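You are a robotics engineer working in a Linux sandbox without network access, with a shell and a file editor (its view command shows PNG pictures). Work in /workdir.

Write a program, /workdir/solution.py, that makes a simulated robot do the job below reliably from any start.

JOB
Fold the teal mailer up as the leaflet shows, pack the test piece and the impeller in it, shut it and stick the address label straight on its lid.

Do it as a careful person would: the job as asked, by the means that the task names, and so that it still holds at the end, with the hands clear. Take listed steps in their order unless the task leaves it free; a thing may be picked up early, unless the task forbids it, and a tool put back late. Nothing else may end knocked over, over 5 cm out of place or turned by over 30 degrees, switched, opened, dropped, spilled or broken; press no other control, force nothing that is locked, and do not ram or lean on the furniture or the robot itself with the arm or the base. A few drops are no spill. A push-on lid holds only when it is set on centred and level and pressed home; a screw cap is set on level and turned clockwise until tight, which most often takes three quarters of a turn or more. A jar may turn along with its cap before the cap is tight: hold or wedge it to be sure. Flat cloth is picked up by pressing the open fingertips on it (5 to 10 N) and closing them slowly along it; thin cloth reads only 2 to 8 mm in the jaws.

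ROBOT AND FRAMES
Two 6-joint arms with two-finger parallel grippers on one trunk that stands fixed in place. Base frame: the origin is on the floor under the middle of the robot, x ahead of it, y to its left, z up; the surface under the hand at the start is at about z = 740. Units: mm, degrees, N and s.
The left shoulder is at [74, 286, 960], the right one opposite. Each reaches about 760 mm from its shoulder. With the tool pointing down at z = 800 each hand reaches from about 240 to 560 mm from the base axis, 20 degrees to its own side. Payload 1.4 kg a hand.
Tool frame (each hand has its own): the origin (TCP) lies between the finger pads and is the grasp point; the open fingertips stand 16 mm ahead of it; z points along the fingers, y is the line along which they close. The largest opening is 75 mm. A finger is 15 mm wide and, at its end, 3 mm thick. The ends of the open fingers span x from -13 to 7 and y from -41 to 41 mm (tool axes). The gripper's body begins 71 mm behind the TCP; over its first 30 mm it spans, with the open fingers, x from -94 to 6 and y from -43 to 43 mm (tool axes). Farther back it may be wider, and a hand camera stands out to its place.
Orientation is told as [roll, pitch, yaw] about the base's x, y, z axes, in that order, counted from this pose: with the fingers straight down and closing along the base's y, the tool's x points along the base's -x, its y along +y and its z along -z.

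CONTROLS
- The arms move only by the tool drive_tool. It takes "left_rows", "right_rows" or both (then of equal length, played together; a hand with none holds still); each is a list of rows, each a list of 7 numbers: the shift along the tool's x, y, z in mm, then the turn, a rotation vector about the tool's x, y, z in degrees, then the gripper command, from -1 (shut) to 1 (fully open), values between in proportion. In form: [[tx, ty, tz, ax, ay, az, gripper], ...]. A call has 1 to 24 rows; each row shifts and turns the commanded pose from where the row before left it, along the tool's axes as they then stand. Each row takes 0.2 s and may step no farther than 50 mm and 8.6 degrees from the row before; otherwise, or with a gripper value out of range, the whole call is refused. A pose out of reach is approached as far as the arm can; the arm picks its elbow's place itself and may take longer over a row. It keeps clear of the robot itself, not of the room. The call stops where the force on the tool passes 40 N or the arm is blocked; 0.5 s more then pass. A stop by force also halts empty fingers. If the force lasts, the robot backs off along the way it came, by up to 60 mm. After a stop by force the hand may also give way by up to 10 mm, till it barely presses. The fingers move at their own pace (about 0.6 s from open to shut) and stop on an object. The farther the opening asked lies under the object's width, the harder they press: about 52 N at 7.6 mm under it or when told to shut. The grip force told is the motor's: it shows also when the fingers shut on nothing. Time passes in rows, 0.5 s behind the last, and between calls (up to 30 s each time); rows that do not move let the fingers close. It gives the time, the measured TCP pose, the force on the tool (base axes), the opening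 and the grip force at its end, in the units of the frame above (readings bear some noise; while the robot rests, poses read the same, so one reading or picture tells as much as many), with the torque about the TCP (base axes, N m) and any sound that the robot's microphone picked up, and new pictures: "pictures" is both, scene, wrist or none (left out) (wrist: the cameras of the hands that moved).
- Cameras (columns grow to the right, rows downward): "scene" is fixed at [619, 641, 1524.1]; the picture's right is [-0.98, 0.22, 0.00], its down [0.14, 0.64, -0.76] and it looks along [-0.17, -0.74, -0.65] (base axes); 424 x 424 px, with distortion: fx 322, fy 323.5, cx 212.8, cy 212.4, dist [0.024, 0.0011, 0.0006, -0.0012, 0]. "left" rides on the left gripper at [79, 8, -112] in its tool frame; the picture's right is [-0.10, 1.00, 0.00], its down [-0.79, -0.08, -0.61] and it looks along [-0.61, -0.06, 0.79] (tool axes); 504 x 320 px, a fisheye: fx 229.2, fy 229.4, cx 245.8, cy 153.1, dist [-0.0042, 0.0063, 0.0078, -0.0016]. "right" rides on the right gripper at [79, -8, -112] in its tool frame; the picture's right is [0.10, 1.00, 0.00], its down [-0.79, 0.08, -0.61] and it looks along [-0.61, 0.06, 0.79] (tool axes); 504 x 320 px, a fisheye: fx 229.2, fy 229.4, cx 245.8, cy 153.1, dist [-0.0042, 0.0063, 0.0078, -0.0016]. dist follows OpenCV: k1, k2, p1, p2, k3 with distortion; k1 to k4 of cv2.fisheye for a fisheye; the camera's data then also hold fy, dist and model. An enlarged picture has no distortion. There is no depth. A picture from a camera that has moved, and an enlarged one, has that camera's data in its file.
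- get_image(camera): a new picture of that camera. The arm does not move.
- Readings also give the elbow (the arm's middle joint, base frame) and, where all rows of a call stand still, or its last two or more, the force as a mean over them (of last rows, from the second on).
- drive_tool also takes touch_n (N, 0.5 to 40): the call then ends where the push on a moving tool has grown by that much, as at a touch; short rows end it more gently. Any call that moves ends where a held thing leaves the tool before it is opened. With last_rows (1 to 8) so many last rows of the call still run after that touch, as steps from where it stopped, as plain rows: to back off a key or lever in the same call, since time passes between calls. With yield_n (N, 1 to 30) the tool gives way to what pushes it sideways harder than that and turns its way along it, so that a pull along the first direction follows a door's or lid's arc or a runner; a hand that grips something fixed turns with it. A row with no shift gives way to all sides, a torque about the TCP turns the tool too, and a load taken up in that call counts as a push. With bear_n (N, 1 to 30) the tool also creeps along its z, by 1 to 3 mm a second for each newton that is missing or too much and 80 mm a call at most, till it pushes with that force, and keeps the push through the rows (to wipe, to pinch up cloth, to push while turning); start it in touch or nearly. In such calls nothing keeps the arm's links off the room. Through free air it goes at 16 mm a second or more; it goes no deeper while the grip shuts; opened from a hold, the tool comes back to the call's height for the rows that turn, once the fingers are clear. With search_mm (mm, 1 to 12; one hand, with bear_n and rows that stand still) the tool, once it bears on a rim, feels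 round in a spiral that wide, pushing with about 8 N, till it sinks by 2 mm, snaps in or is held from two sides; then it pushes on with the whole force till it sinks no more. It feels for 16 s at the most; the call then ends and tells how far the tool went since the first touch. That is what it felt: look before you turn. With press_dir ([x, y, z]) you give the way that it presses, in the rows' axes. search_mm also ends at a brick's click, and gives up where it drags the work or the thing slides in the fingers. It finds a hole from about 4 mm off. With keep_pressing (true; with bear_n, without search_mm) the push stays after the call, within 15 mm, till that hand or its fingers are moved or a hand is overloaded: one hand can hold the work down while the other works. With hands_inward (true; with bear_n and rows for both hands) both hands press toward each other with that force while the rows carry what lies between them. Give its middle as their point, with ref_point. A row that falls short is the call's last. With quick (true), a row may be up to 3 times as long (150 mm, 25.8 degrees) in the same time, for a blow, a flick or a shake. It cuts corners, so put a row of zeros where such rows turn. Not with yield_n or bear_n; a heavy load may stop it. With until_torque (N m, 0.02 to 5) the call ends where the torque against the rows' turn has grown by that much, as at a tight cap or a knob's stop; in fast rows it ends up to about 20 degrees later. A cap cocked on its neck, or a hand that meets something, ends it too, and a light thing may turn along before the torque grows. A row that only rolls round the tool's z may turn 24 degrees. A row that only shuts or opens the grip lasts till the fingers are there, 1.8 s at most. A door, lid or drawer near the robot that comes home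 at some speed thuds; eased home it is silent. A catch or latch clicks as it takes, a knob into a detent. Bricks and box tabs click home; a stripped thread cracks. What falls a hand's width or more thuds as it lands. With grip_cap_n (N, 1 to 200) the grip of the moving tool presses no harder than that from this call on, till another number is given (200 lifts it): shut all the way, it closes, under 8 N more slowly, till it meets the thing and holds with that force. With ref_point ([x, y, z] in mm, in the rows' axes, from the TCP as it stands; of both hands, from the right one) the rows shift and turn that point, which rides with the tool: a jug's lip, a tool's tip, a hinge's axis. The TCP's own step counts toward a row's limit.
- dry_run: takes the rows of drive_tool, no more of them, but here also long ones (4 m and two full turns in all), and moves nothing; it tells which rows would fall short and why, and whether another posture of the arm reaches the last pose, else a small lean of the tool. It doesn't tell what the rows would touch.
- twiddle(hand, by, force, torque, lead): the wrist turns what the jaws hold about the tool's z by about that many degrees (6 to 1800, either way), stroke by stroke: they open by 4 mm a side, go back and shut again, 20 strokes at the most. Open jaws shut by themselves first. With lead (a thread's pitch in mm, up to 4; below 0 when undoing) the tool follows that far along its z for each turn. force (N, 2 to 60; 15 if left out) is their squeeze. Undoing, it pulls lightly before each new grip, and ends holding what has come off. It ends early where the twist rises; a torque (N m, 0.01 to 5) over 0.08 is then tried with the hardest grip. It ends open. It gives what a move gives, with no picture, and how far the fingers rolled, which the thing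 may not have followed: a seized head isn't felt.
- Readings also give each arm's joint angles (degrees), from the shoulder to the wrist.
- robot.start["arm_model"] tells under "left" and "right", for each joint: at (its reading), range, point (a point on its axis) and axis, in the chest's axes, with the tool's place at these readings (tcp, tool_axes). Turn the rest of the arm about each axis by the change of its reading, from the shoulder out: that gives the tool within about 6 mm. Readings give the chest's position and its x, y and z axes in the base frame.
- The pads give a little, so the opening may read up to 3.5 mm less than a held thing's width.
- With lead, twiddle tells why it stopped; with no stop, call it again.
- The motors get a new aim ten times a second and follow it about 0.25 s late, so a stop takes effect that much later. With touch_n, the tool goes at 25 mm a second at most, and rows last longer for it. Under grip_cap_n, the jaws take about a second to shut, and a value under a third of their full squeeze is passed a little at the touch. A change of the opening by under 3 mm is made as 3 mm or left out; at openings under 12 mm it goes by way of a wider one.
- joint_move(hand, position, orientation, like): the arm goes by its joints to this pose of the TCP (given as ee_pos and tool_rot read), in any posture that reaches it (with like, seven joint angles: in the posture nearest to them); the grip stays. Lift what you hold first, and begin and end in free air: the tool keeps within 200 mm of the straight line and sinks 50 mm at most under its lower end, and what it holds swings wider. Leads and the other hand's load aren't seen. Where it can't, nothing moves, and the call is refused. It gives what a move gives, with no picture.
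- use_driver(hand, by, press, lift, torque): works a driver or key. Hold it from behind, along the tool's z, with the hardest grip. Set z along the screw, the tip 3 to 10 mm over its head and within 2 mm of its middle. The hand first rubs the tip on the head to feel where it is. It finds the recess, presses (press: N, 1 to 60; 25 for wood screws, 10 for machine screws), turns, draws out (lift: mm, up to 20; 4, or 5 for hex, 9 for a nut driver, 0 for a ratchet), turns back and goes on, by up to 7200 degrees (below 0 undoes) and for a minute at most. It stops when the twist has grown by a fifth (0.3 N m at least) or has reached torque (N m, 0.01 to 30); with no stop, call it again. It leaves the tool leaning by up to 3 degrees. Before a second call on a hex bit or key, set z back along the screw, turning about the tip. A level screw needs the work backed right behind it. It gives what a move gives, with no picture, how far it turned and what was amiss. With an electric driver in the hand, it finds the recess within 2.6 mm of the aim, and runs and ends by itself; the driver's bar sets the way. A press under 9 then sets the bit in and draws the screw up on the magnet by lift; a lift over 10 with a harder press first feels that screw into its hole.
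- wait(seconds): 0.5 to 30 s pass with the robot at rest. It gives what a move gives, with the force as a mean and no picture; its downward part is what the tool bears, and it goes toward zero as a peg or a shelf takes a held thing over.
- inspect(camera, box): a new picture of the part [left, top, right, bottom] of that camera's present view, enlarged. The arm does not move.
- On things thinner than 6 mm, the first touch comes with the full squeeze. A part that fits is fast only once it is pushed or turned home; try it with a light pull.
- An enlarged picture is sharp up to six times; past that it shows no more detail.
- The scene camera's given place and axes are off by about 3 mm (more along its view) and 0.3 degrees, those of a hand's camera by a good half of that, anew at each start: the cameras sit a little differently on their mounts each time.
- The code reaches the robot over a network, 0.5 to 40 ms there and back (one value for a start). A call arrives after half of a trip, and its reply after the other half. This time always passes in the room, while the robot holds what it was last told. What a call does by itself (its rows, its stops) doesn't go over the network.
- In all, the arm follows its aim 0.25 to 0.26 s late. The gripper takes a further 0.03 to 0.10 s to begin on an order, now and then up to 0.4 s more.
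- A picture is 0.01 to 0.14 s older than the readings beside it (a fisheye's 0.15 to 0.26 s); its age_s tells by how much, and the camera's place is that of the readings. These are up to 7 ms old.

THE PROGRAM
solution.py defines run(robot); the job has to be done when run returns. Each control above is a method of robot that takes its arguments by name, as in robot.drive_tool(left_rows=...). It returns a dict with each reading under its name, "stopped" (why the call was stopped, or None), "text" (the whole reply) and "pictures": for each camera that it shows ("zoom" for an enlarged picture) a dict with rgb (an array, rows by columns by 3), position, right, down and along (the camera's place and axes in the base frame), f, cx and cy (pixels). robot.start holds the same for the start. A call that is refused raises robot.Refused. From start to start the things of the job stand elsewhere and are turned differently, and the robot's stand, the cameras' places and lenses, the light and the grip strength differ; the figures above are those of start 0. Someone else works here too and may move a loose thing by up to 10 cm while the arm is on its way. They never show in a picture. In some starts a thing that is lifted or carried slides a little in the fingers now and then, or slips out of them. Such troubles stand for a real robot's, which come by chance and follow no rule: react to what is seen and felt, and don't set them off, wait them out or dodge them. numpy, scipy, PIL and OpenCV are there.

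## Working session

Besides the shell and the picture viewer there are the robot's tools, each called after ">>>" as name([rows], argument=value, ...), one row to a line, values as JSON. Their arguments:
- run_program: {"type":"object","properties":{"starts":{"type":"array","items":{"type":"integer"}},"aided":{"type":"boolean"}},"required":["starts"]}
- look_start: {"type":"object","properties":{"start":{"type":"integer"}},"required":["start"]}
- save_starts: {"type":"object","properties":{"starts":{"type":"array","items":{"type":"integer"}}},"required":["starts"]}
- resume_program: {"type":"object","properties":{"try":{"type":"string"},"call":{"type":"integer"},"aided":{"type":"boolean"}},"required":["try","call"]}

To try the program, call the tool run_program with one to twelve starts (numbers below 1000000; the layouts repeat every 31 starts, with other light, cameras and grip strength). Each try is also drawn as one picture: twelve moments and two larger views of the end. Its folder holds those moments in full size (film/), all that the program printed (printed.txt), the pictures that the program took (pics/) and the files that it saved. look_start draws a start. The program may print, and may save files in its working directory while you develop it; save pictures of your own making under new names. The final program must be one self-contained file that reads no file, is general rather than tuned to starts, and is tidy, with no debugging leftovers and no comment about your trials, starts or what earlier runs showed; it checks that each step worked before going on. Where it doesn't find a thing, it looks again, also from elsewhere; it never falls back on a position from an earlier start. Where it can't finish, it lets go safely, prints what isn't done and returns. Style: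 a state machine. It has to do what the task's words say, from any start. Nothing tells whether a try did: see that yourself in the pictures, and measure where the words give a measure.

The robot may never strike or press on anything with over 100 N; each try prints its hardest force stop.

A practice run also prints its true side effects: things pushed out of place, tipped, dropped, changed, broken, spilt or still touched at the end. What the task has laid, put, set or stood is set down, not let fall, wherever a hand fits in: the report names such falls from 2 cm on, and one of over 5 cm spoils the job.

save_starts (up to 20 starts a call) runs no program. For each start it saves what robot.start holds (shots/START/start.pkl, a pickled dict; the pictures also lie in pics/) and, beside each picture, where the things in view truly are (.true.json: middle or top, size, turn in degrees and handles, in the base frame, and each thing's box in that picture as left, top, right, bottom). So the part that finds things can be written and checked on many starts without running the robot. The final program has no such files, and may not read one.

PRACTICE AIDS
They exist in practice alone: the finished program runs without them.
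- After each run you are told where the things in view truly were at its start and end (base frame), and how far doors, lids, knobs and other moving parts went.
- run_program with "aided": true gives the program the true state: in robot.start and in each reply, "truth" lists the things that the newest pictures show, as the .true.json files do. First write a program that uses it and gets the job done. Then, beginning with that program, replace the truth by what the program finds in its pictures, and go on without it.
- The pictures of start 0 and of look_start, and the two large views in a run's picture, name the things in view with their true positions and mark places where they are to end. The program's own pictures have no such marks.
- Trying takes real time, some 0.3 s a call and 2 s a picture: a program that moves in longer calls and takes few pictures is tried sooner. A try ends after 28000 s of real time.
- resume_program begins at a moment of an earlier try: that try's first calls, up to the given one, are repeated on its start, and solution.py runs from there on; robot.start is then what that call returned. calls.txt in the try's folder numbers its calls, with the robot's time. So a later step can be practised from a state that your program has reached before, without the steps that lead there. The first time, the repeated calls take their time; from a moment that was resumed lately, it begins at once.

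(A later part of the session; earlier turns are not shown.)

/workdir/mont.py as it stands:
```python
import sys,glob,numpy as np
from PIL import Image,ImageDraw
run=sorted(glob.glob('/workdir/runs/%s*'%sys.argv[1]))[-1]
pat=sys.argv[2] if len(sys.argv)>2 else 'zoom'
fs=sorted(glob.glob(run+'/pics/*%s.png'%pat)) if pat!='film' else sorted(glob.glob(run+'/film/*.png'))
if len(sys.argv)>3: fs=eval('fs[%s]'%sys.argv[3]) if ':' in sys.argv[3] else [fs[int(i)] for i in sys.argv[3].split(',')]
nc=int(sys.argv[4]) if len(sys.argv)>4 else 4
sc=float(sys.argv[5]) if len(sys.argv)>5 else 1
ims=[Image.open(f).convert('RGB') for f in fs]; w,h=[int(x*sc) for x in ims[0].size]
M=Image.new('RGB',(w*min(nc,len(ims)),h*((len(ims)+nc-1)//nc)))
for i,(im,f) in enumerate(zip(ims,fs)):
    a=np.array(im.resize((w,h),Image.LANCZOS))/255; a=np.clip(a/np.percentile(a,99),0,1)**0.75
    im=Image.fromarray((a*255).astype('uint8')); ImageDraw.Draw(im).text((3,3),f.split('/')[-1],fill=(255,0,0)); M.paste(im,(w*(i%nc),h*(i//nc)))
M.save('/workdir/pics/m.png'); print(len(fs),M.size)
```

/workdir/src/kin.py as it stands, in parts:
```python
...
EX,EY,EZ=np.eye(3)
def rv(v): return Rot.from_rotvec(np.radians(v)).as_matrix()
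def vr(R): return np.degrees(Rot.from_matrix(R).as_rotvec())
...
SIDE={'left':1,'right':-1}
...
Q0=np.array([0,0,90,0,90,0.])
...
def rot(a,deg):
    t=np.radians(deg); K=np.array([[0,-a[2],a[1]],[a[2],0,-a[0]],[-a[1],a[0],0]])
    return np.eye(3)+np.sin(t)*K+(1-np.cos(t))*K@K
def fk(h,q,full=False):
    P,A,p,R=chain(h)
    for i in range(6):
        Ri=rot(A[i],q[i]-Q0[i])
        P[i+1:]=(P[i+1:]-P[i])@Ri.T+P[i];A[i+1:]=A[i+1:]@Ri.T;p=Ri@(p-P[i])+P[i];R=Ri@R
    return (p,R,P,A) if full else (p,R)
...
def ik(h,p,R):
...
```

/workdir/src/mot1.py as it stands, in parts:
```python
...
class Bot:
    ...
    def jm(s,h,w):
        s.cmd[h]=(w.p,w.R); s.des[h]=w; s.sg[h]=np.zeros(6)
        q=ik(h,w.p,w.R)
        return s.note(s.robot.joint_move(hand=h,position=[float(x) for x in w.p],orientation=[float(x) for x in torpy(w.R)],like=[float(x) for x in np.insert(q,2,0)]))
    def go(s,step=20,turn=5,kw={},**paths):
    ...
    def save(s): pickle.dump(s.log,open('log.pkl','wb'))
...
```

>>> run_program(starts=[22,25,8], aided=true)

```text
start 22: the program ran to its end; ended at 169 s after 199 calls; force stops 0; side effects: none; picture: runs/014_start22/film.png
truly, at the start (base frame, mm): teal mailer middle [433.0, -12.0, 741.0], turned -180.0 degrees; test piece middle [264.0, 212.0, 749.0], turned 80.0 degrees; teal mailer inside top [433.0, -16.0, 743.0], turned -180.0 degrees; impeller middle [492.0, 318.0, 749.0], turned -51.0 degrees; address label middle [363.0, -390.0, 815.0], turned -90.0 degrees; teal mailer right lid wing middle [328.0, -187.0, 741.0], turned to 0.0 degrees (shut 90.0, open 0.0); teal mailer lid middle [433.0, -187.0, 741.0], turned to -0.0 degrees (shut 90.0, open 0.0); teal mailer right back ear middle [318.0, -99.0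, 741.0], turned to 0.0 degrees (shut 90.0, open 0.0); teal mailer back wall middle [433.0, -100.0, 741.0], turned to -0.0 degrees (shut 90.0, open 0.0); teal mailer tuck flap middle [433.0, -269.0, 741.0], turned to -0.0 degrees (shut 90.0, open 0.0); teal mailer right outer wall middle [308.0, -12.0, 741.0], turned to -0.0 degrees (shut 90.0, open 0.0); teal mailer left lid wing middle [538.0, -187.0, 741.0], turned to 0.0 degrees (shut 90.0, open 0.0); teal mailer right front ear middle [318.0, 74.0, 741.0], turned to -0.0 degrees (shut 90.0, open 0.0); label feeder middle [401.0, -390.0, 777.0], turned -90.0 degrees; teal mailer right wall top middle [273.0, -12.0, 741.0], turned to 0.0 degrees (shut 90.0, open 0.0); teal mailer right inner wall middle [239.0, -12.0, 741.0], turned to 0.0 degrees (shut 90.0, open 0.0)
truly, at the end (base frame, mm): teal mailer middle [433.0, -12.0, 741.0], turned -180.0 degrees; test piece middle [264.0, 212.0, 749.0], turned 80.0 degrees; teal mailer inside top [433.0, -16.0, 743.0], turned -180.0 degrees; address label middle [363.0, -390.0, 815.0], turned -90.0 degrees; label feeder middle [401.0, -390.0, 777.0], turned -90.0 degrees; teal mailer tuck flap middle [433.0, -269.0, 741.0], turned to -0.0 degrees (shut 90.0, open 0.0); teal mailer right lid wing middle [328.0, -187.0, 741.0], turned to 0.0 degrees (shut 90.0, open 0.0); teal mailer lid middle [433.0, -187.0, 741.0], turned to -0.0 degrees (shut 90.0, open 0.0)
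truly, parts that move: teal mailer right lid wing turns from 90 (shut) to 0 (open) degrees: 0 at the start, 0 to 0 on the way, 0 at the end; teal mailer lid turns from 90 (shut) to 0 (open) degrees: -0 at the start, -0 to -0 on the way, -0 at the end; teal mailer right back ear turns from 90 (shut) to 0 (open) degrees: 0 at the start, 0 to 0 on the way, 0 at the end; teal mailer back wall turns from 90 (shut) to 0 (open) degrees: -0 at the start, -0 to -0 on the way, -0 at the end; teal mailer tuck flap turns from 90 (shut) to 0 (open) degrees: -0 at the start, -0 to -0 on the way, -0 at the end; teal mailer right outer wall turns from 90 (shut) to 0 (open) degrees: -0 at the start, -0 to -0 on the way, -0 at the end; teal mailer left lid wing turns from 90 (shut) to 0 (open) degrees: 0 at the start, 0 to 0 on the way, 0 at the end; teal mailer right front ear turns from 90 (shut) to 0 (open) degrees: -0 at the start, -0 to -0 on the way, -0 at the end

start 25: the program ran to its end; ended at 167 s after 199 calls; force stops 1, the hardest at 40 N; side effects: none; picture: runs/014_start25/film.png
truly, at the start (base frame, mm): teal mailer middle [441.0, -7.0, 741.0], turned -135.0 degrees; test piece middle [365.0, 272.0, 749.0], turned -104.0 degrees; teal mailer inside top [444.0, -10.0, 743.0], turned -135.0 degrees; impeller middle [399.0, 166.0, 749.0], turned -94.0 degrees; address label middle [392.0, -359.0, 815.0], turned -114.0 degrees; teal mailer right wall top middle [328.0, -120.0, 741.0], turned to 0.0 degrees (shut 90.0, open 0.0); teal mailer right outer wall middle [352.0, -95.0, 741.0], turned to -0.0 degrees (shut 90.0, open 0.0); teal mailer right inner wall middle [303.0, -144.0, 741.0], turned to 0.0 degrees (shut 90.0, open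 0.0); teal mailer right front ear middle [298.0, -27.0, 741.0], turned to -0.0 degrees (shut 90.0, open 0.0); teal mailer right back ear middle [421.0, -150.0, 741.0], turned to 0.0 degrees (shut 90.0, open 0.0); teal mailer left front ear middle [461.0, 135.0, 741.0], turned to -0.0 degrees (shut 90.0, open 0.0); teal mailer front wall middle [379.0, 55.0, 741.0], turned to 0.0 degrees (shut 90.0, open 0.0); teal mailer back wall middle [503.0, -70.0, 741.0], turned to -0.0 degrees (shut 90.0, open 0.0); teal mailer right lid wing middle [490.0, -205.0, 741.0], turned to 0.0 degrees (shut 90.0, open 0.0); teal mailer left outer wall middle [529.0, 81.0, 741.0], turned to -0.0 degrees (shut 90.0, open 0.0); teal mailer left wall top middle [554.0, 106.0, 741.0], turned to 0.0 degrees (shut 90.0, open 0.0)
truly, at the end (base frame, mm): teal mailer middle [441.0, -7.0, 741.0], turned -135.0 degrees; test piece middle [365.0, 272.0, 749.0], turned -104.0 degrees; teal mailer inside top [444.0, -10.0, 743.0], turned -135.0 degrees; impeller middle [399.0, 166.0, 749.0], turned -94.0 degrees; address label middle [392.0, -359.0, 815.0], turned -114.0 degrees; label feeder middle [426.0, -374.0, 777.0], turned -114.0 degrees
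truly, parts that move: teal mailer right wall top turns from 90 (shut) to 0 (open) degrees: 0 at the start, 0 to 0 on the way, -0 at the end; teal mailer right outer wall turns from 90 (shut) to 0 (open) degrees: -0 at the start, -0 to -0 on the way, 0 at the end; teal mailer right inner wall turns from 90 (shut) to 0 (open) degrees: 0 at the start, 0 to 0 on the way, -0 at the end; teal mailer right front ear turns from 90 (shut) to 0 (open) degrees: -0 at the start, -0 to -0 on the way, 0 at the end; teal mailer right back ear turns from 90 (shut) to 0 (open) degrees: 0 at the start, 0 to 0 on the way, 0 at the end; teal mailer left front ear turns from 90 (shut) to 0 (open) degrees: -0 at the start, -0 to -0 on the way, -0 at the end; teal mailer front wall turns from 90 (shut) to 0 (open) degrees: 0 at the start, 0 to 0.1 on the way, 0.1 at the end; teal mailer back wall turns from 90 (shut) to 0 (open) degrees: -0 at the start, -0 to -0 on the way, 0 at the end

start 8: the program ran to its end; ended at 165 s after 199 calls; force stops 0; side effects: none; picture: runs/014_start8/film.png
truly, at the start (base frame, mm): teal mailer middle [433.0, 55.0, 741.0], turned -97.0 degrees; test piece middle [575.0, 260.0, 749.0], turned -56.0 degrees; teal mailer inside top [437.0, 54.0, 743.0], turned -97.0 degrees; impeller middle [495.0, 429.0, 749.0], turned -89.0 degrees; address label middle [418.0, -324.0, 815.0], turned -88.0 degrees; teal mailer right front ear middle [334.0, -49.0, 741.0], turned to -0.0 degrees (shut 90.0, open 0.0); teal mailer left front ear middle [360.0, 179.0, 741.0], turned to -0.0 degrees (shut 90.0, open 0.0); teal mailer right wall top middle [415.0, -104.0, 741.0], turned to 0.0 degrees (shut 90.0, open 0.0); teal mailer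 right outer wall middle [419.0, -69.0, 741.0], turned to -0.0 degrees (shut 90.0, open 0.0); teal mailer right inner wall middle [411.0, -138.0, 741.0], turned to 0.0 degrees (shut 90.0, open 0.0); teal mailer left outer wall middle [448.0, 179.0, 741.0], turned to -0.0 degrees (shut 90.0, open 0.0); teal mailer left wall top middle [452.0, 214.0, 741.0], turned to 0.0 degrees (shut 90.0, open 0.0); teal mailer left inner wall middle [456.0, 248.0, 741.0], turned to 0.0 degrees (shut 90.0, open 0.0); teal mailer front wall middle [346.0, 65.0, 741.0], turned to 0.0 degrees (shut 90.0, open 0.0); teal mailer right back ear middle [506.0, -69.0, 741.0], turned to 0.0 degrees (shut 90.0, open 0.0); teal mailer left back ear middle [532.0, 159.0, 741.0], turned to 0.0 degrees (shut 90.0, open 0.0)
truly, at the end (base frame, mm): teal mailer middle [433.0, 55.0, 741.0], turned -97.0 degrees; test piece middle [575.0, 260.0, 749.0], turned -56.0 degrees; teal mailer inside top [437.0, 54.0, 743.0], turned -97.0 degrees; impeller middle [495.0, 429.0, 749.0], turned -89.0 degrees; address label middle [418.0, -324.0, 815.0], turned -88.0 degrees; label feeder middle [456.0, -323.0, 777.0], turned -88.0 degrees; teal mailer left inner wall middle [456.0, 248.0, 741.0], turned to 0.0 degrees (shut 90.0, open 0.0); teal mailer left wall top middle [452.0, 214.0, 741.0], turned to 0.0 degrees (shut 90.0, open 0.0); teal mailer left front ear middle [360.0, 179.0, 741.0], turned to -0.0 degrees (shut 90.0, open 0.0)
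truly, parts that move: teal mailer right front ear turns from 90 (shut) to 0 (open) degrees: -0 at the start, -0 to -0 on the way, -0 at the end; teal mailer left front ear turns from 90 (shut) to 0 (open) degrees: -0 at the start, -0 to -0 on the way, -0 at the end; teal mailer right wall top turns from 90 (shut) to 0 (open) degrees: 0 at the start, 0 to 0 on the way, 0 at the end; teal mailer right outer wall turns from 90 (shut) to 0 (open) degrees: -0 at the start, -0 to -0 on the way, -0 at the end; teal mailer right inner wall turns from 90 (shut) to 0 (open) degrees: 0 at the start, 0 to 0 on the way, 0 at the end; teal mailer left outer wall turns from 90 (shut) to 0 (open) degrees: -0 at the start, -0 to -0 on the way, -0 at the end; teal mailer left wall top turns from 90 (shut) to 0 (open) degrees: 0 at the start, 0 to 0 on the way, 0 at the end; teal mailer left inner wall turns from 90 (shut) to 0 (open) degrees: 0 at the start, 0 to 0 on the way, 0 at the end
```

```bash
cd /workdir; ls runs; python3 mont.py 014 left 1:13 4 0.8
```

```text
002_start1
004_start3
005_start6
006_start24
007_start23
008_start23
009_start23
010_start27
011_start27
012_start22
013_start10
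014_start22
014_start25
014_start8
12 (1612, 768)
```

View /workdir/pics/m.png

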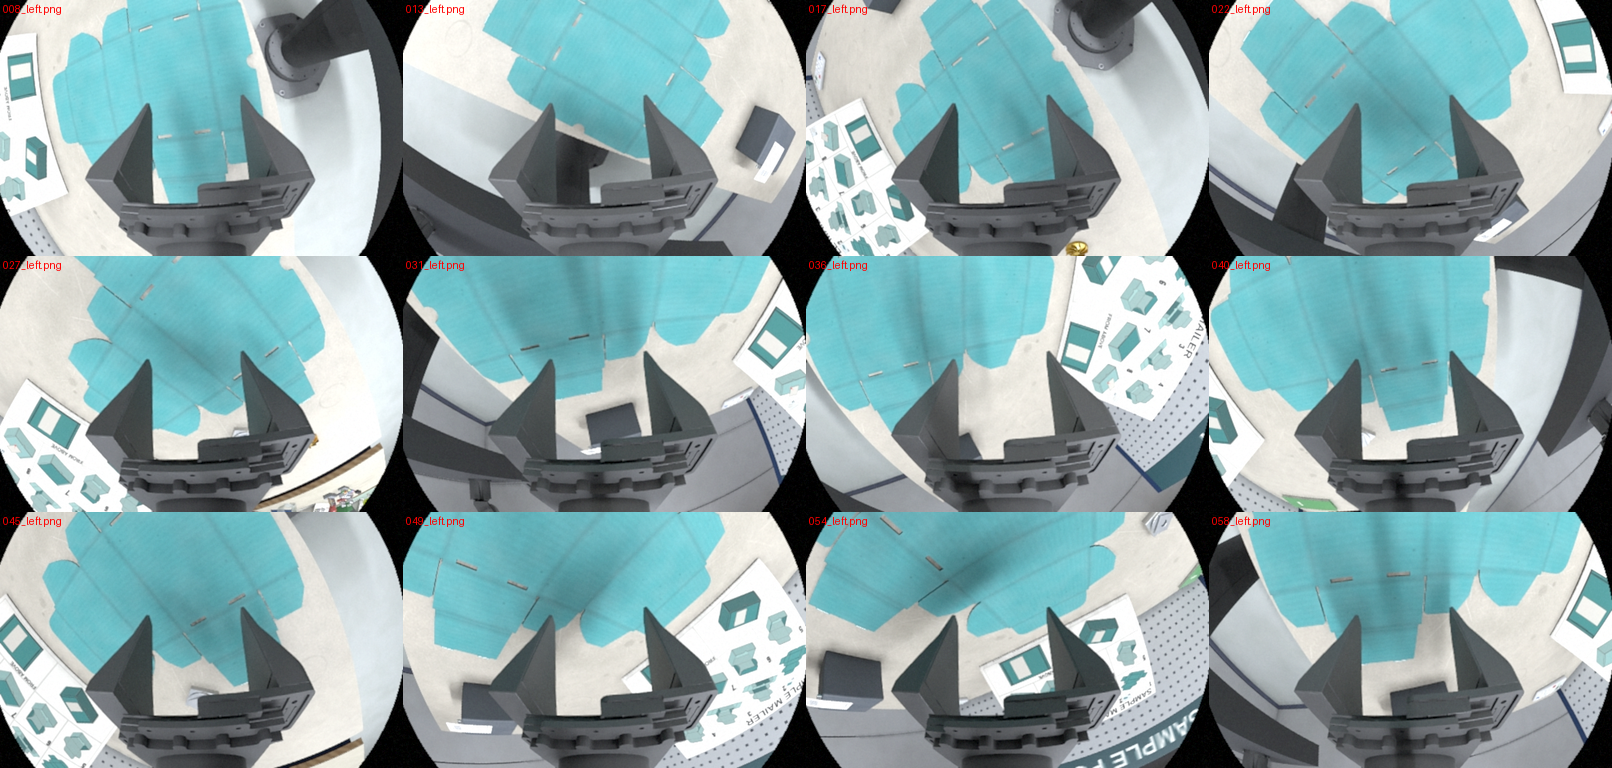

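```bash
cd /workdir; cat > outl.py <<'E'
import numpy as np,cv2
from scipy.optimize import minimize
from scipy.ndimage import map_coordinates,gaussian_filter
im=np.load('pics/rect.npy').astype(float); S=3
t=(im[...,1]+im[...,2])/2-im[...,0]
t=gaussian_filter(t,1)
th=(np.median(t[t>20])+np.median(t[t<0]))/2; print(th,np.median(t[t>20]),np.median(t[t<0]))
m=np.clip((t-th)/20+.5,0,1)
U,V=np.meshgrid(np.arange(0,235,.5),np.arange(-130,295,.5))
def samp(x,sg,U=U,V=V):
    c,s=np.cos(x[1]),np.sin(x[1]); X=x[0]+c*sg*U-s*V; Y=s*sg*U+c*V
    return map_coordinates(m,[(300-Y)*S,(X+240)*S],order=1)
r=minimize(lambda x:np.sum((samp(x*[1,.01],1)-samp(x*[1,.01],-1))[V<235]**2),[1.5,0],method='Nelder-Mead'); x=r.x*[1,.01]; print(x)
U,V=np.meshgrid(np.arange(0,235,.1),np.arange(-130,295,.1))
a=((samp(x,1,U,V)+samp(x,-1,U,V))/2>.5).astype('uint8')
C,_=cv2.findContours(a,cv2.RETR_CCOMP,cv2.CHAIN_APPROX_NONE)
for c in C:
    if len(c)>200: print(np.round(cv2.approxPolyDP(c,5,True)[:,0]*.1+[0,-130+1.8],1).tolist())
E
python3 outl.py
```

```text
14.501776864105064 37.72923725466275 -8.72568352645262
[ 1.7331344  -0.00503611]
[[12.1, -120.6], [10.9, -119.7], [9.0, -114.6], [5.7, -111.4], [0.0, -109.7], [0.0, 287.4], [56.2, 287.3], [64.5, 285.7], [71.9, 280.5], [76.4, 273.5], [78.1, 265.4], [78.0, 232.1], [79.0, 231.0], [81.6, 230.9], [83.2, 229.8], [84.0, 223.8], [136.3, 204.5], [136.9, 203.2], [137.0, 169.9], [130.1, 158.2], [118.5, 142.9], [109.5, 134.0], [100.3, 127.6], [91.4, 123.9], [84.3, 122.9], [83.6, 121.9], [84.6, 120.9], [89.6, 120.9], [92.8, 117.7], [118.9, 115.6], [142.6, 102.2], [143.4, 100.5], [143.3, 64.5], [140.1, 60.5], [138.6, 59.7], [92.0, 59.5], [91.6, 58.1], [94.2, 57.0], [100.2, 58.4], [156.4, 58.1], [158.0, 57.5], [158.4, 54.7], [159.6, 53.7], [224.9, 50.7], [225.5, 49.9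], [225.6, 41.4], [227.9, 38.5], [226.8, 36.7], [226.6, 31.4], [226.8, 22.4], [227.8, 20.6], [225.6, 17.4], [225.5, -4.5], [225.6, -17.5], [228.1, -21.1], [226.9, -23.0], [226.8, -36.1], [228.2, -38.9], [225.7, -42.1], [225.6, -50.1], [224.3, -51.5], [159.4, -54.4], [158.4, -55.2], [158.0, -57.9], [156.7, -58.6], [100.5, -58.8], [94.9, -57.4], [92.0, -58.1], [91.4, -59.4], [92.4, -60.3], [138.6, -60.3], [143.2, -64.8], [143.1, -102.2], [118.4, -116.5], [94.2, -118.3], [88.4, -120.5]]
[[86.2, 17.7], [88.6, 17.7], [89.6, 18.7], [89.6, 39.4], [88.5, 41.5], [85.9, 41.4], [85.1, 40.4], [84.9, 20.2], [85.3, 18.3]]
[[86.0, -42.0], [88.8, -41.9], [89.7, -40.4], [89.7, -20.9], [88.9, -18.2], [85.6, -18.4], [84.9, -20.5], [84.9, -40.1]]
```

```bash
cd /workdir; cat > src/vis0.py <<'E'
import cv2
from scipy.ndimage import map_coordinates
def project(cam,X,pose=None):
    c,A=pose if pose is not None else campose(cam)
    d=(np.asarray(X,float)-c)@A; x,y,z=d[...,0],d[...,1],d[...,2]; k=cam.get('dist')
    if cam.get('model')=='fisheye':
        r=np.hypot(x,y)+1e-9; t=np.arctan2(r,z); t2=t*t
        s=t*(1+t2*(k[0]+t2*(k[1]+t2*(k[2]+t2*k[3]))))/r; u,v=x*s,y*s
    else:
        z=np.maximum(z,1e-3); u,v=x/z,y/z
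        if k is not None:
            r2=u*u+v*v; s=1+r2*(k[0]+r2*(k[1]+r2*k[4]))
            u,v=u*s+2*k[2]*u*v+k[3]*(r2+2*u*u),v*s+k[2]*(r2+2*v*v)+2*k[3]*u*v
    return np.stack([cam['f']*u+cam['cx'],cam.get('fy',cam['f'])*v+cam['cy']],-1)
def campose(cam):
    A=np.stack([cam['right'],cam['down'],cam['along']],1); U,_,V=np.linalg.svd(A)
    return np.array(cam['position'],float),U@V
HALF=[(0,-109.5),(5.5,-111),(9.5,-115),(11,-120.5),(91,-120.5),(91,-118.3),(119,-116.2),(143.3,-102),(143.3,-64),(139.5,-60),None,(144,-58.4),(157.8,-58.4),(157.8,-54.3),(225.5,-51),(225.5,-42),None,(225.5,-17),(225.5,17),None,(225.5,42),(225.5,51),(157.8,54.3),(157.8,58.4),(144,58.4),None,(139.5,60),(143.3,64),(143.3,102),(119,116),(97,117.8),None,(95,125.4),(100.3,127.8),(109.5,134.2),(118.5,143.1),(130,158.3),(137,169.5),(137,204.5),(83.5,224),(83.5,231),(78,231),(78,265.5),(76.4,273.7),(71.9,280.7),(64.5,285.9),(56,287.6),(0,287.6)]
def outline(step=4):
    P=[];N=[]
    for a,b in zip(HALF,HALF[1:]):
        if a is None or b is None: continue
        a,b=np.array(a,float),np.array(b,float); L=np.linalg.norm(b-a); n=max(1,int(L/step)); t=(b-a)/L
        for k in range(n):
            p=a+(b-a)*(k+.5)/n
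            for s in (1,-1): P.append([s*p[0],p[1],3]); N.append([s*t[1],-t[0],0])
    return np.array(P),np.array(N)
def tealness(rgb):
    a=cv2.GaussianBlur(rgb.astype('f4'),(0,0),.7)
    d=(a[...,1]+a[...,2])/2-a[...,0]
    return d,d/((a[...,1]+a[...,2])/2+a[...,0]+20)
def gripper_mask(cam,p,R,gap):
    m=np.zeros(cam['rgb'].shape[:2],'u1'); g=gap/2
    parts=[[(x,s*y,z) for x,y,z in ((7,g,16),(7,g+3,16),(-5,g,16),(-5,g+3,16),(7,g+24,-50),(7,g+24,-70),(7,g,-70),(-94,g,-60),(-94,g+24,-60),(-50,g,-28))] for s in (1,-1)]
    parts.append([(x,y,z) for x in (-94,7) for y in (-g-24,g+24,-43,43,0) for z in (-63,-75,-90,-130)])
    for pts in parts:
        uv=project(cam,np.array(pts)@R.T+p); cv2.fillConvexPoly(m,cv2.convexHull(uv.astype('i4')),1)
    return cv2.dilate(m,np.ones((9,9),'u1'))>0
def find_edges(maps,mask,uv,n,reach):
    d,c=maps; s=np.arange(-reach-3,reach+3.01,.5)
    Q=uv[:,None]+n[:,None]*s[None,:,None]; ij=[Q[...,1],Q[...,0]]
    D=map_coordinates(d,ij,order=1); C=map_coordinates(c,ij,order=1); B=map_coordinates(mask.astype('f4'),ij,order=1,cval=1)>0
    k=5; ins,out=C[:,:-2*k],C[:,2*k:]; sm=s[k:-k]
    g=(D[:,k-1:-k-1]-D[:,k+1:-k+1])
    ok=(ins>.13)&(out<.5*ins)&~B[:,:-2*k]&~B[:,2*k:]
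    ok[:,1:-1]&=(g[:,1:-1]>=g[:,2:])&(g[:,1:-1]>=g[:,:-2])&(g[:,1:-1]>.12*(D[:,1:-2*k-1]-D[:,2*k+1:-1])); ok[:,0]=ok[:,-1]=False
    i=np.argmin(np.where(ok,abs(sm),1e9),1); r=np.arange(len(uv)); good=ok[r,i]; i=np.clip(i,1,len(sm)-2)
    a,b,e=g[r,i-1],g[r,i],g[r,i+1]; den=a-2*b+e
    return sm[i]+np.clip(.25*(a-e)/np.where(abs(den)<1e-6,-1,den),-.5,.5),good
def fit_cam(cam,X,N,mask,sched=(30,30,20,14,8,5,3,3),prior=(8,3)):
    maps=tealness(cam['rgb']); c0,A0=campose(cam); x=np.zeros(6); piv=c0+A0[:,2]*150
    mask=mask|(cam['rgb'].max(2)<12)
    def pose(x): Rx=rv(x[3:]); return piv+x[:3]+Rx@(c0-piv),Rx@A0
    Wp=np.diag(1/np.repeat(prior,3)**2)
    for reach in sched:
        uv=project(cam,X,pose(x)); T=np.cross(N,EZ); t=project(cam,X+T,pose(x))-uv; n=np.stack([t[:,1],-t[:,0]],1); n/=np.linalg.norm(n,axis=1)[:,None]+1e-9
        n*=np.sign(np.sum(n*(project(cam,X+N,pose(x))-uv),1))[:,None]
        s,ok=find_edges(maps,mask,uv,n,reach); tg=(uv+n*s[:,None])[ok]; n=n[ok]
        f=lambda x:np.sum((project(cam,X[ok],pose(x))-tg)*n,1)
        for it in range(3):
            r=f(x); J=np.stack([(f(x+e*.01)-r)/.01 for e in np.eye(6)],1); w=1/(1+(r/(reach/6))**2)/max(1,reach/2)**2
            H=J.T@(J*w[:,None])+Wp; x=x-np.linalg.solve(H,J.T@(w*r)+Wp@x)
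    r=f(x); return pose(x),H,np.sum(abs(r)<1),np.median(abs(r))
E
cat > cal1.py <<'E'
exec(open('src/kin.py').read()+open('src/vis0.py').read())
import pickle
from PIL import Image
np.set_printoptions(precision=1,suppress=True,linewidth=200)
X0,N0=outline(); res={}; ims=[]
for s in (22,25,8):
    out,T=pickle.load(open(f'runs/014_start{s}/cal.pkl','rb')); t=T['teal mailer']; M=rot(EZ,t['yaw']); c=np.array(t['centre'])*[1,1,0]+[0,0,740]
    X=X0@M.T+c; N=N0@M.T
    for h,cam,(p,R),dq,q in out[1:]:
        m=gripper_mask(cam,p,R,75)
        (c1,A1),H,n,med=fit_cam(cam,X,N,m); c0,A0=campose(cam)
        Rt=A1@A0.T@R; pt=c1+A1@A0.T@(p-c0); qm=ik(h,p,R); qt=ik(h,pt,Rt)
        res.setdefault((s,h),[]).append((qm,pt,Rt,dq,n,med))
        if s==22 and len(res[s,h])<13: print(h,n,round(med,2),'dp',pt-p,'dR',vr(Rt@R.T),'dq',None if qt is None else qt-qm,'q',qm.round())
        if s==22 and len(ims)<6:
            a=cam['rgb'].copy(); a[m]//=2
            for u,v in project(cam,X,(c1,A1)):
                if 0<u<503 and 0<v<319: a[int(v+.5),int(u+.5)]=(255,0,0)
            ims.append(a)
pickle.dump(res,open('cal1.pkl','wb'))
Image.fromarray(np.vstack([np.hstack(ims[:3]),np.hstack(ims[3:6])])).save('pics/m.png')
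E
python3 cal1.py
```

```text
left 195 0.13 dp [ 6.4 12.5 -4.6] dR [ 2.8 -1.4  2.7] dq [-0.7  1.5 -0.4  1.7  2.4  2.1] q [ 67.  37.  82.  58. 110. -84.]
left 193 0.1 dp [  4.5  10.1 -10.1] dR [3.8 2.3 3.1] dq [-0.8  1.4 -1.2  3.1  2.1  2. ] q [ 38.  23. 105.  36.  67.  93.]
left 155 0.11 dp [ 6.2 13.9 -4.7] dR [ 2.9 -0.2  3.2] dq [-0.9  2.5 -3.1  3.2  2.3  2.1] q [ 51.  56.  54.  62. 101. -80.]
left 147 0.11 dp [ 5.2 10.2 -7.3] dR [3.7 0.1 3. ] dq [-0.4  2.7 -4.   4.   2.5  2.6] q [46. 61. 43. 76. 90. 88.]
left 171 0.1 dp [  5.7  15.3 -10.6] dR [3.5 0.9 3.4] dq [-0.9  2.4 -2.7  3.4  2.1  1.9] q [ 53.  59.  55.  46.  84. -43.]
left 223 0.12 dp [ 1.5 11.1 -6.7] dR [2.5 1.1 3.1] dq [-0.7  1.5 -1.2  2.4  2.   1.9] q [41. 33. 95. 30. 94.  5.]
left 209 0.12 dp [ 2.1  9.3 -5. ] dR [4.  2.7 2.8] dq [-0.6  2.7 -4.3  4.5  2.3  2.5] q [ 30.  54.  56.  62.  53. -23.]
left 153 0.09 dp [ 4.  10.8 -6.6] dR [3.7 1.2 3.1] dq [-0.6  1.6 -2.   3.3  2.3  2.4] q [38. 39. 86. 50. 84. 90.]
left 187 0.12 dp [ 7.  11.3 -6.2] dR [ 1.8 -1.4  2.4] dq [-0.8  1.2  0.   0.7  2.3  1.5] q [ 62.  63.  37.  67. 132.   1.]
left 81 0.07 dp [ 7.6 13.5 -6.7] dR [ 2.3 -0.4  3. ] dq [-1.   3.  -3.9  3.3  2.1  1.6] q [ 56.  67.  45.  51. 115. -67.]
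left 220 0.12 dp [ 2.8 11.9 -4.8] dR [3.1 1.1 3.5] dq [-0.7  3.5 -5.6  4.8  2.2  2.4] q [ 40.  56.  40.  70.  84. -33.]
left 184 0.1 dp [  2.3  10.5 -10.1] dR [4.4 1.1 3. ] dq [-0.4  2.  -1.9  3.2  2.6  2.2] q [49. 47. 67. 52. 69.  5.]
right 224 0.1 dp [ -0.5 -17.4  -8.6] dR [-3.7  5.1  0.9] dq [-2.1  3.4 -4.2  6.6 -1.  -2.8] q [ 38.  24.  94.  42. 101.  63.]
right 143 0.09 dp [  3.2 -14.7   1. ] dR [-2.8  5.5 -0. ] dq [-2.3  4.1 -6.2  8.1 -0.5 -2.4] q [ 35.  33.  97.  51.  92. -57.]
right 195 0.09 dp [  6.1 -19.2  -0.1] dR [-4.4  4.7  0.4] dq [-2.5  4.3 -6.1  8.2 -0.4 -2.8] q [ 49.  37.  78.  64.  90. -38.]
right 161 0.09 dp [  0.4 -11.8  -4.6] dR [-2.   6.2  0.1] dq [-1.8  5.4 -8.1  9.1 -0.9 -1.8] q [ 26.  33.  82.  60.  92. -90.]
right 234 0.09 dp [ -1.1 -12.3   1.2] dR [-1.8  5.5  0.2] dq [-2.3  3.9 -4.4  6.2 -0.7 -2.5] q [ 24.   8. 115.  49.  90.  16.]
right 243 0.1 dp [  2.5 -21.6 -14.4] dR [-4.6  4.5  0.9] dq [-3.3  2.7 -2.   4.9 -1.7 -3.9] q [ 48.   8. 122.  24. 104.  86.]
right 206 0.11 dp [  7.1 -13.  -13.8] dR [-4.   5.6  1.1] dq [-2.7  3.4 -3.3  4.9 -2.3 -3.6] q [ 41.  17. 123.   6. 124. -50.]
right 194 0.12 dp [  6.9 -22.5  -4.4] dR [-4.9  4.6  0.3] dq [-2.8  3.4 -4.1  6.7 -0.9 -3.1] q [ 53.  34.  79.  58. 103. -11.]
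right 141 0.09 dp [ -0.6 -15.2 -15.1] dR [-3.2  5.4  1. ] dq [-1.9  3.5 -4.9  7.4 -1.3 -2.5] q [ 30.  32. 100.  16.  96.  77.]
right 211 0.09 dp [  4.4 -17.2  -0.5] dR [-3.4  5.4 -0.1] dq [-2.4  5.1 -7.7  9.  -0.6 -2.4] q [ 40.  37.  74.  68.  89. -63.]
right 175 0.11 dp [  3.  -18.3  -0.7] dR [-3.8  5.1  0.3] dq [-2.9  3.6 -4.5  7.6 -0.5 -3.2] q [ 43.  20. 114.  42.  85. -57.]
right 197 0.11 dp [  4.1 -16.3  -6.1] dR [-4.2  5.4  0.5] dq [-2.   5.  -7.3  8.3 -0.9 -2.6] q [ 44.  44.  67.  59. 109. -37.]
```

View /workdir/pics/m.png

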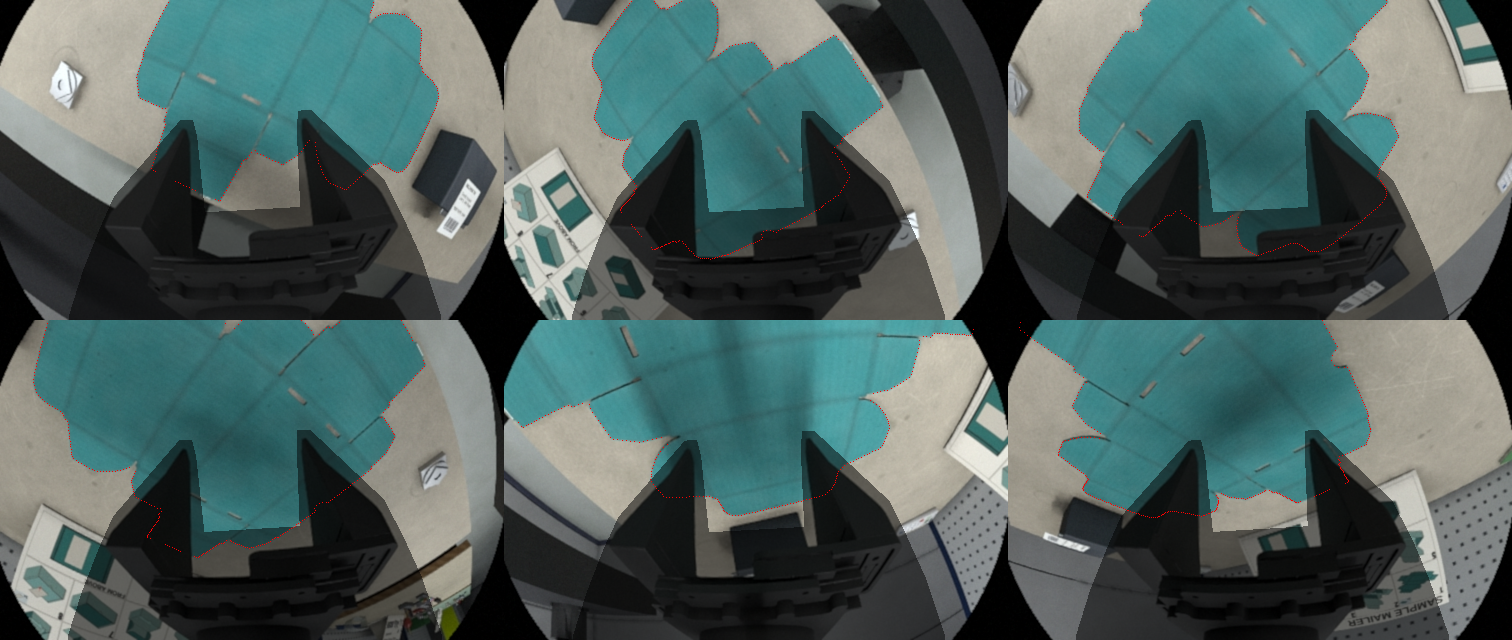

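```bash
cd /workdir; cat > cal2.py <<'E'
exec(open('src/kin.py').read())
import pickle
from scipy.optimize import least_squares
np.set_printoptions(precision=1,suppress=True,linewidth=220)
res=pickle.load(open('cal1.pkl','rb'))
def grav(h,q):
    p,R,P,A=fk(h,q,True)
    coms=[(1,(P[1]+P[2])/2,1.4),(2,(P[2]+P[3])/2,1.0),(3,P[4]*.8+P[3]*.2,.45),(4,P[5],.35),(5,p+R@[-40,0,-85],.6)]
    return np.array([sum(A[j]@np.cross(c-P[j],[0,0,-9.81e-3*m]) for i,c,m in coms if i>=j) for j in range(6)])
def model(h,q,dq,tau,x):
    qq=q+x['off']+x['flex']*tau+x['back']*np.tanh(tau/0.02)+x['dir']*np.sign(dq)+x['scale']*(q-Q0)/100
    p,R=fk(h,qq); b=np.array([60,300*SIDE[h],900.]); Rb=rv(x['base'][3:]); p=Rb@(p-b)+b+x['base'][:3]; R=Rb@R
    return p+R@x['tool'][:3],R@rv(x['tool'][3:])
for names in (['off'],['off','tool'],['off','base'],['off','tool','base'],['off','tool','base','flex'],['off','tool','base','flex','back'],['off','tool','base','flex','dir'],['off','tool','base','flex','scale']):
    print(names)
    for (s,h),D in res.items():
        D=[d for d in D if d[4]>80 and d[5]<.2]; T=[grav(h,d[0]) for d in D]
        def un(v):
            x={k:np.zeros(6) for k in ('off','tool','base','flex','back','dir','scale')}
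            for i,k in enumerate(names): x[k]=v[6*i:6*i+6]
            return x
        def f(v,reg=True):
            x=un(v); r=[]
            for d,t in zip(D,T):
                p,R=model(h,d[0],d[3],t,x); r+=[*(p-d[1]),*(vr(R@d[2].T)*3)]
            return np.r_[r,v*.1] if reg else np.reshape(r,(-1,6))
        v=least_squares(f,np.zeros(6*len(names)),max_nfev=15).x; r=f(v,False)
        print('  ',s,h[0],len(D),'rms %.2f mm %.2f deg'%(np.sqrt((r[:,:3]**2).sum(1).mean()),np.sqrt((r[:,3:]**2).sum(1).mean())/3),*([v[6*i:6*i+6] for i in range(len(names))] if len(names)>3 else []))
E
python3 cal2.py
```

```text
['off']
   22 l 24 rms 3.01 mm 0.54 deg
   22 r 24 rms 5.64 mm 0.78 deg
   25 l 24 rms 2.76 mm 0.44 deg
   25 r 24 rms 2.79 mm 0.43 deg
   8 l 24 rms 2.78 mm 0.37 deg
   8 r 24 rms 3.58 mm 0.67 deg
['off', 'tool']
   22 l 24 rms 2.86 mm 0.50 deg
   22 r 24 rms 5.63 mm 0.77 deg
   25 l 24 rms 2.22 mm 0.33 deg
   25 r 24 rms 2.21 mm 0.43 deg
   8 l 24 rms 2.01 mm 0.35 deg
   8 r 24 rms 2.92 mm 0.63 deg
['off', 'base']
   22 l 24 rms 1.97 mm 0.35 deg
   22 r 24 rms 2.10 mm 0.36 deg
   25 l 24 rms 1.95 mm 0.38 deg
   25 r 24 rms 1.63 mm 0.28 deg
   8 l 24 rms 2.16 mm 0.32 deg
   8 r 24 rms 2.25 mm 0.31 deg
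['off', 'tool', 'base']
   22 l 24 rms 1.49 mm 0.23 deg
   22 r 24 rms 1.31 mm 0.25 deg
   25 l 24 rms 1.59 mm 0.26 deg
   25 r 24 rms 1.40 mm 0.26 deg
   8 l 24 rms 1.28 mm 0.24 deg
   8 r 24 rms 1.56 mm 0.23 deg
['off', 'tool', 'base', 'flex']
   22 l 24 rms 1.48 mm 0.21 deg [ 0.   1.  -0.2  2.   0.8  1.5] [ 0.1  0.3  1.  -0.2 -0.  -1.7] [ 9.6  2.4  0.2  0.8 -1.3 -0. ] [ 0.   0.   0.1  0.4  0.3 -1. ]
   22 r 24 rms 1.26 mm 0.21 deg [-0.1  0.3  0.2  6.2 -1.6 -0.5] [-0.7 -0.8 -3.1 -0.2 -0.2  0.1] [24.1 -3.2 -6.  -0.5 -0.9 -0.1] [-0.   0.  -0.1  0.4  0.9 -1.7]
   25 l 24 rms 1.59 mm 0.23 deg [0.  0.6 0.1 0.  0.4 1.5] [-0.2 -0.1 -2.5  0.2 -0.1 -1.4] [-1.4  1.9  1.5  0.3 -1.  -0. ] [ 0.   0.  -0.1  0.3  0.7 -0.4]
   25 r 24 rms 1.40 mm 0.24 deg [ 0.3 -0.4  0.3 -1.9  1.7 -1.3] [-0.  -1.  -2.2 -0.  -0.1 -0.6] [-6.5  1.6  0.7 -0.3 -0.2  0.3] [ 0.   0.  -0.   0.2  0.1  0.6]
   8 l 24 rms 1.27 mm 0.23 deg [-0.1  0.4  0.4 -0.8 -1.3 -0.1] [ 1.1  1.3 -2.9  0.1  0.1 -0.9] [-3.5  4.1 -0.3  0.5 -0.5  0.1] [ 0.   0.  -0.2  0.2  0.4 -3.1]
   8 r 24 rms 1.49 mm 0.20 deg [-0.2 -0.9  0.6 -1.9 -0.2 -1.4] [ 1.1 -0.  -2.7 -0.  -0.2 -1.3] [-10.9   4.7  -2.1  -0.5  -0.4  -0.2] [ 0.   0.1 -0.2  0.2  0.5  0.4]
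['off', 'tool', 'base', 'flex', 'back']
   22 l 24 rms 1.42 mm 0.20 deg [ 0.1  0.4 -0.1  1.5  0.8  1.5] [ 0.1  0.4  1.  -0.2 -0.  -1.8] [ 9.5  2.8  0.3  0.9 -1.1 -0.1] [-0.   0.   0.   0.3 -0.5  0.3] [ 0.   0.4 -0.1  0.6  0.2 -0. ]
   22 r 24 rms 1.22 mm 0.20 deg [-0.1  0.1  0.2  6.1 -1.6 -0.5] [-0.7 -0.8 -3.1 -0.2 -0.2  0.1] [24.3 -3.3 -6.1 -0.5 -1.  -0.1] [ 0.   0.  -0.1  0.3  1.4 -0. ] [-0.   0.1  0.2  0.1 -0.1 -0.1]
   25 l 24 rms 1.56 mm 0.24 deg [0.  0.2 0.  0.  0.4 1.5] [-0.2 -0.1 -2.5  0.2 -0.1 -1.4] [-1.7  2.   1.5  0.5 -0.8 -0. ] [-0.   0.  -0.1  0.3 -0.2  0.4] [-0.   0.2  0.  -0.   0.2 -0. ]
   25 r 24 rms 1.40 mm 0.24 deg [ 0.3 -0.2  0.2 -1.9  1.8 -1.3] [-0.  -1.  -2.2 -0.  -0.1 -0.6] [-6.5  1.6  0.6 -0.3 -0.3  0.3] [-0.   0.  -0.   0.2  0.3 -0.3] [-0.  -0.2  0.2 -0.  -0.   0. ]
   8 l 24 rms 1.23 mm 0.23 deg [-0.1  0.2  0.2 -0.8 -1.3 -0.1] [ 1.1  1.3 -2.9  0.1  0.1 -0.9] [-3.4  4.  -0.5  0.5 -0.5  0.1] [ 0.   0.  -0.2 -0.1  0.1  0. ] [ 0.   0.2  0.2  0.1  0.1 -0.1]
   8 r 24 rms 1.49 mm 0.20 deg [-0.2 -0.5  0.3 -1.9 -0.2 -1.4] [ 1.1 -0.  -2.6 -0.  -0.2 -1.3] [-10.9   4.7  -2.1  -0.6  -0.3  -0.2] [-0.   0.1 -0.2  0.2  0.2 -0.1] [ 0.  -0.5  0.3 -0.   0.1  0. ]
['off', 'tool', 'base', 'flex', 'dir']
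   22 l 24 rms 0.70 mm 0.13 deg [ 0.1 -0.   0.9  2.4  1.1  1.6] [ 0.   0.1  0.5 -0.2 -0.1 -1.7] [11.6  1.7 -3.9  0.4 -1.3 -0.1] [ 0.   0.1 -0.1  0.5  0.4  1.7] [-0.2 -0.1 -0.  -0.  -0.  -0. ]
   22 r 24 rms 0.92 mm 0.18 deg [-0.1  0.4 -0.   6.2 -1.5 -0.6] [-0.6 -0.8 -2.9 -0.1 -0.2  0.1] [23.4 -3.1 -5.6 -0.5 -0.9 -0.1] [ 0.   0.  -0.   0.4  0.7 -1. ] [-0.1 -0.1  0.  -0.  -0.  -0.1]
   25 l 24 rms 0.74 mm 0.16 deg [ 0.1 -0.2  0.8  0.1  0.7  1.5] [-0.  -0.1 -3.3  0.2 -0.1 -1.4] [-0.3  1.7 -0.9  0.2 -0.7 -0.1] [ 0.   0.1 -0.2  0.4  0.6  0.6] [-0.2 -0.  -0.  -0.  -0.1 -0. ]
   25 r 24 rms 0.93 mm 0.21 deg [ 0.3 -0.6  0.5 -1.8  1.7 -1.3] [-0.2 -0.9 -3.  -0.  -0.1 -0.6] [-6.   2.6 -1.3 -0.2 -0.4  0.3] [-0.   0.1 -0.1  0.1  0.2  0.5] [-0.1 -0.  -0.  -0.  -0.1 -0. ]
   8 l 24 rms 0.65 mm 0.14 deg [-0.1 -0.1  0.8 -0.7 -1.3 -0. ] [ 0.7  1.3 -1.5  0.1 -0.  -1. ] [-1.8  3.8 -1.1  0.4 -0.8  0.1] [-0.   0.1 -0.2  0.3  0.3  1. ] [-0.2 -0.  -0.  -0.  -0.  -0.1]
   8 r 24 rms 0.92 mm 0.16 deg [-0.2 -0.4  0.5 -2.  -0.3 -1.4] [ 1.2 -0.1 -2.5 -0.  -0.2 -1.3] [-11.    4.8  -1.3  -0.4  -0.6  -0.2] [-0.   0.1 -0.2  0.2  0.7  2.1] [-0.1 -0.   0.  -0.1 -0.1 -0. ]
['off', 'tool', 'base', 'flex', 'scale']
   22 l 24 rms 1.25 mm 0.18 deg [-0.2  0.7 -1.3  2.   0.9  1.5] [ 0.7  0.2  3.  -0.2  0.  -1.7] [ 9.6  2.1  1.1  0.1 -1.9  0.2] [-0.   0.1  0.3  0.3  5.6  2.8] [ 1.1 -0.   1.3  0.7  4.6 -0. ]
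   22 r 24 rms 1.24 mm 0.20 deg [-0.1  0.4 -0.4  6.2 -1.6 -0.5] [-0.7 -0.7 -2.6 -0.2 -0.2  0.1] [24.3 -3.2 -5.8 -0.4 -1.  -0.1] [-0.   0.   0.1  0.3  0.6 -1.8] [ 0.2  0.9  0.5  0.2 -0.3 -0. ]
   25 l 24 rms 1.38 mm 0.23 deg [-0.2  1.1 -1.  -0.5  0.4  1.5] [ 0.5 -0.2 -1.   0.2 -0.  -1.4] [-1.9  1.9  4.  -0.2 -1.5  0.2] [0.  0.1 0.1 0.4 6.6 3.3] [ 1.   0.6  1.4  0.9  5.3 -0. ]
   25 r 24 rms 1.28 mm 0.23 deg [ 0.2 -0.6 -0.2 -2.2  1.8 -1.3] [ 0.3 -1.  -1.3 -0.  -0.1 -0.6] [-6.   2.   0.5 -0.2 -0.5  0.2] [-0.   0.   0.1  0.4  2.3 -0.2] [ 0.6  1.1  0.8  0.7  2.1 -0.1]
   8 l 24 rms 1.03 mm 0.18 deg [-0.4  0.5 -0.3 -1.4 -1.2 -0. ] [ 1.7  1.2 -0.7  0.1  0.  -0.9] [-2.5  3.   1.1  0.1 -0.9  0.4] [-0.   0.   0.1  0.5  0.2  1.9] [ 1.7  1.1  1.1  1.  -0.4 -0.1]
   8 r 24 rms 1.41 mm 0.20 deg [-0.3 -0.7 -0.2 -2.1 -0.2 -1.4] [ 1.2 -0.  -1.9 -0.  -0.2 -1.4] [-11.4   4.6  -1.2  -0.3  -0.6  -0.3] [-0.   0.1 -0.   0.4 -1.7 -0.6] [ 0.4  0.8  0.9  0.7 -2.  -0.1]
```

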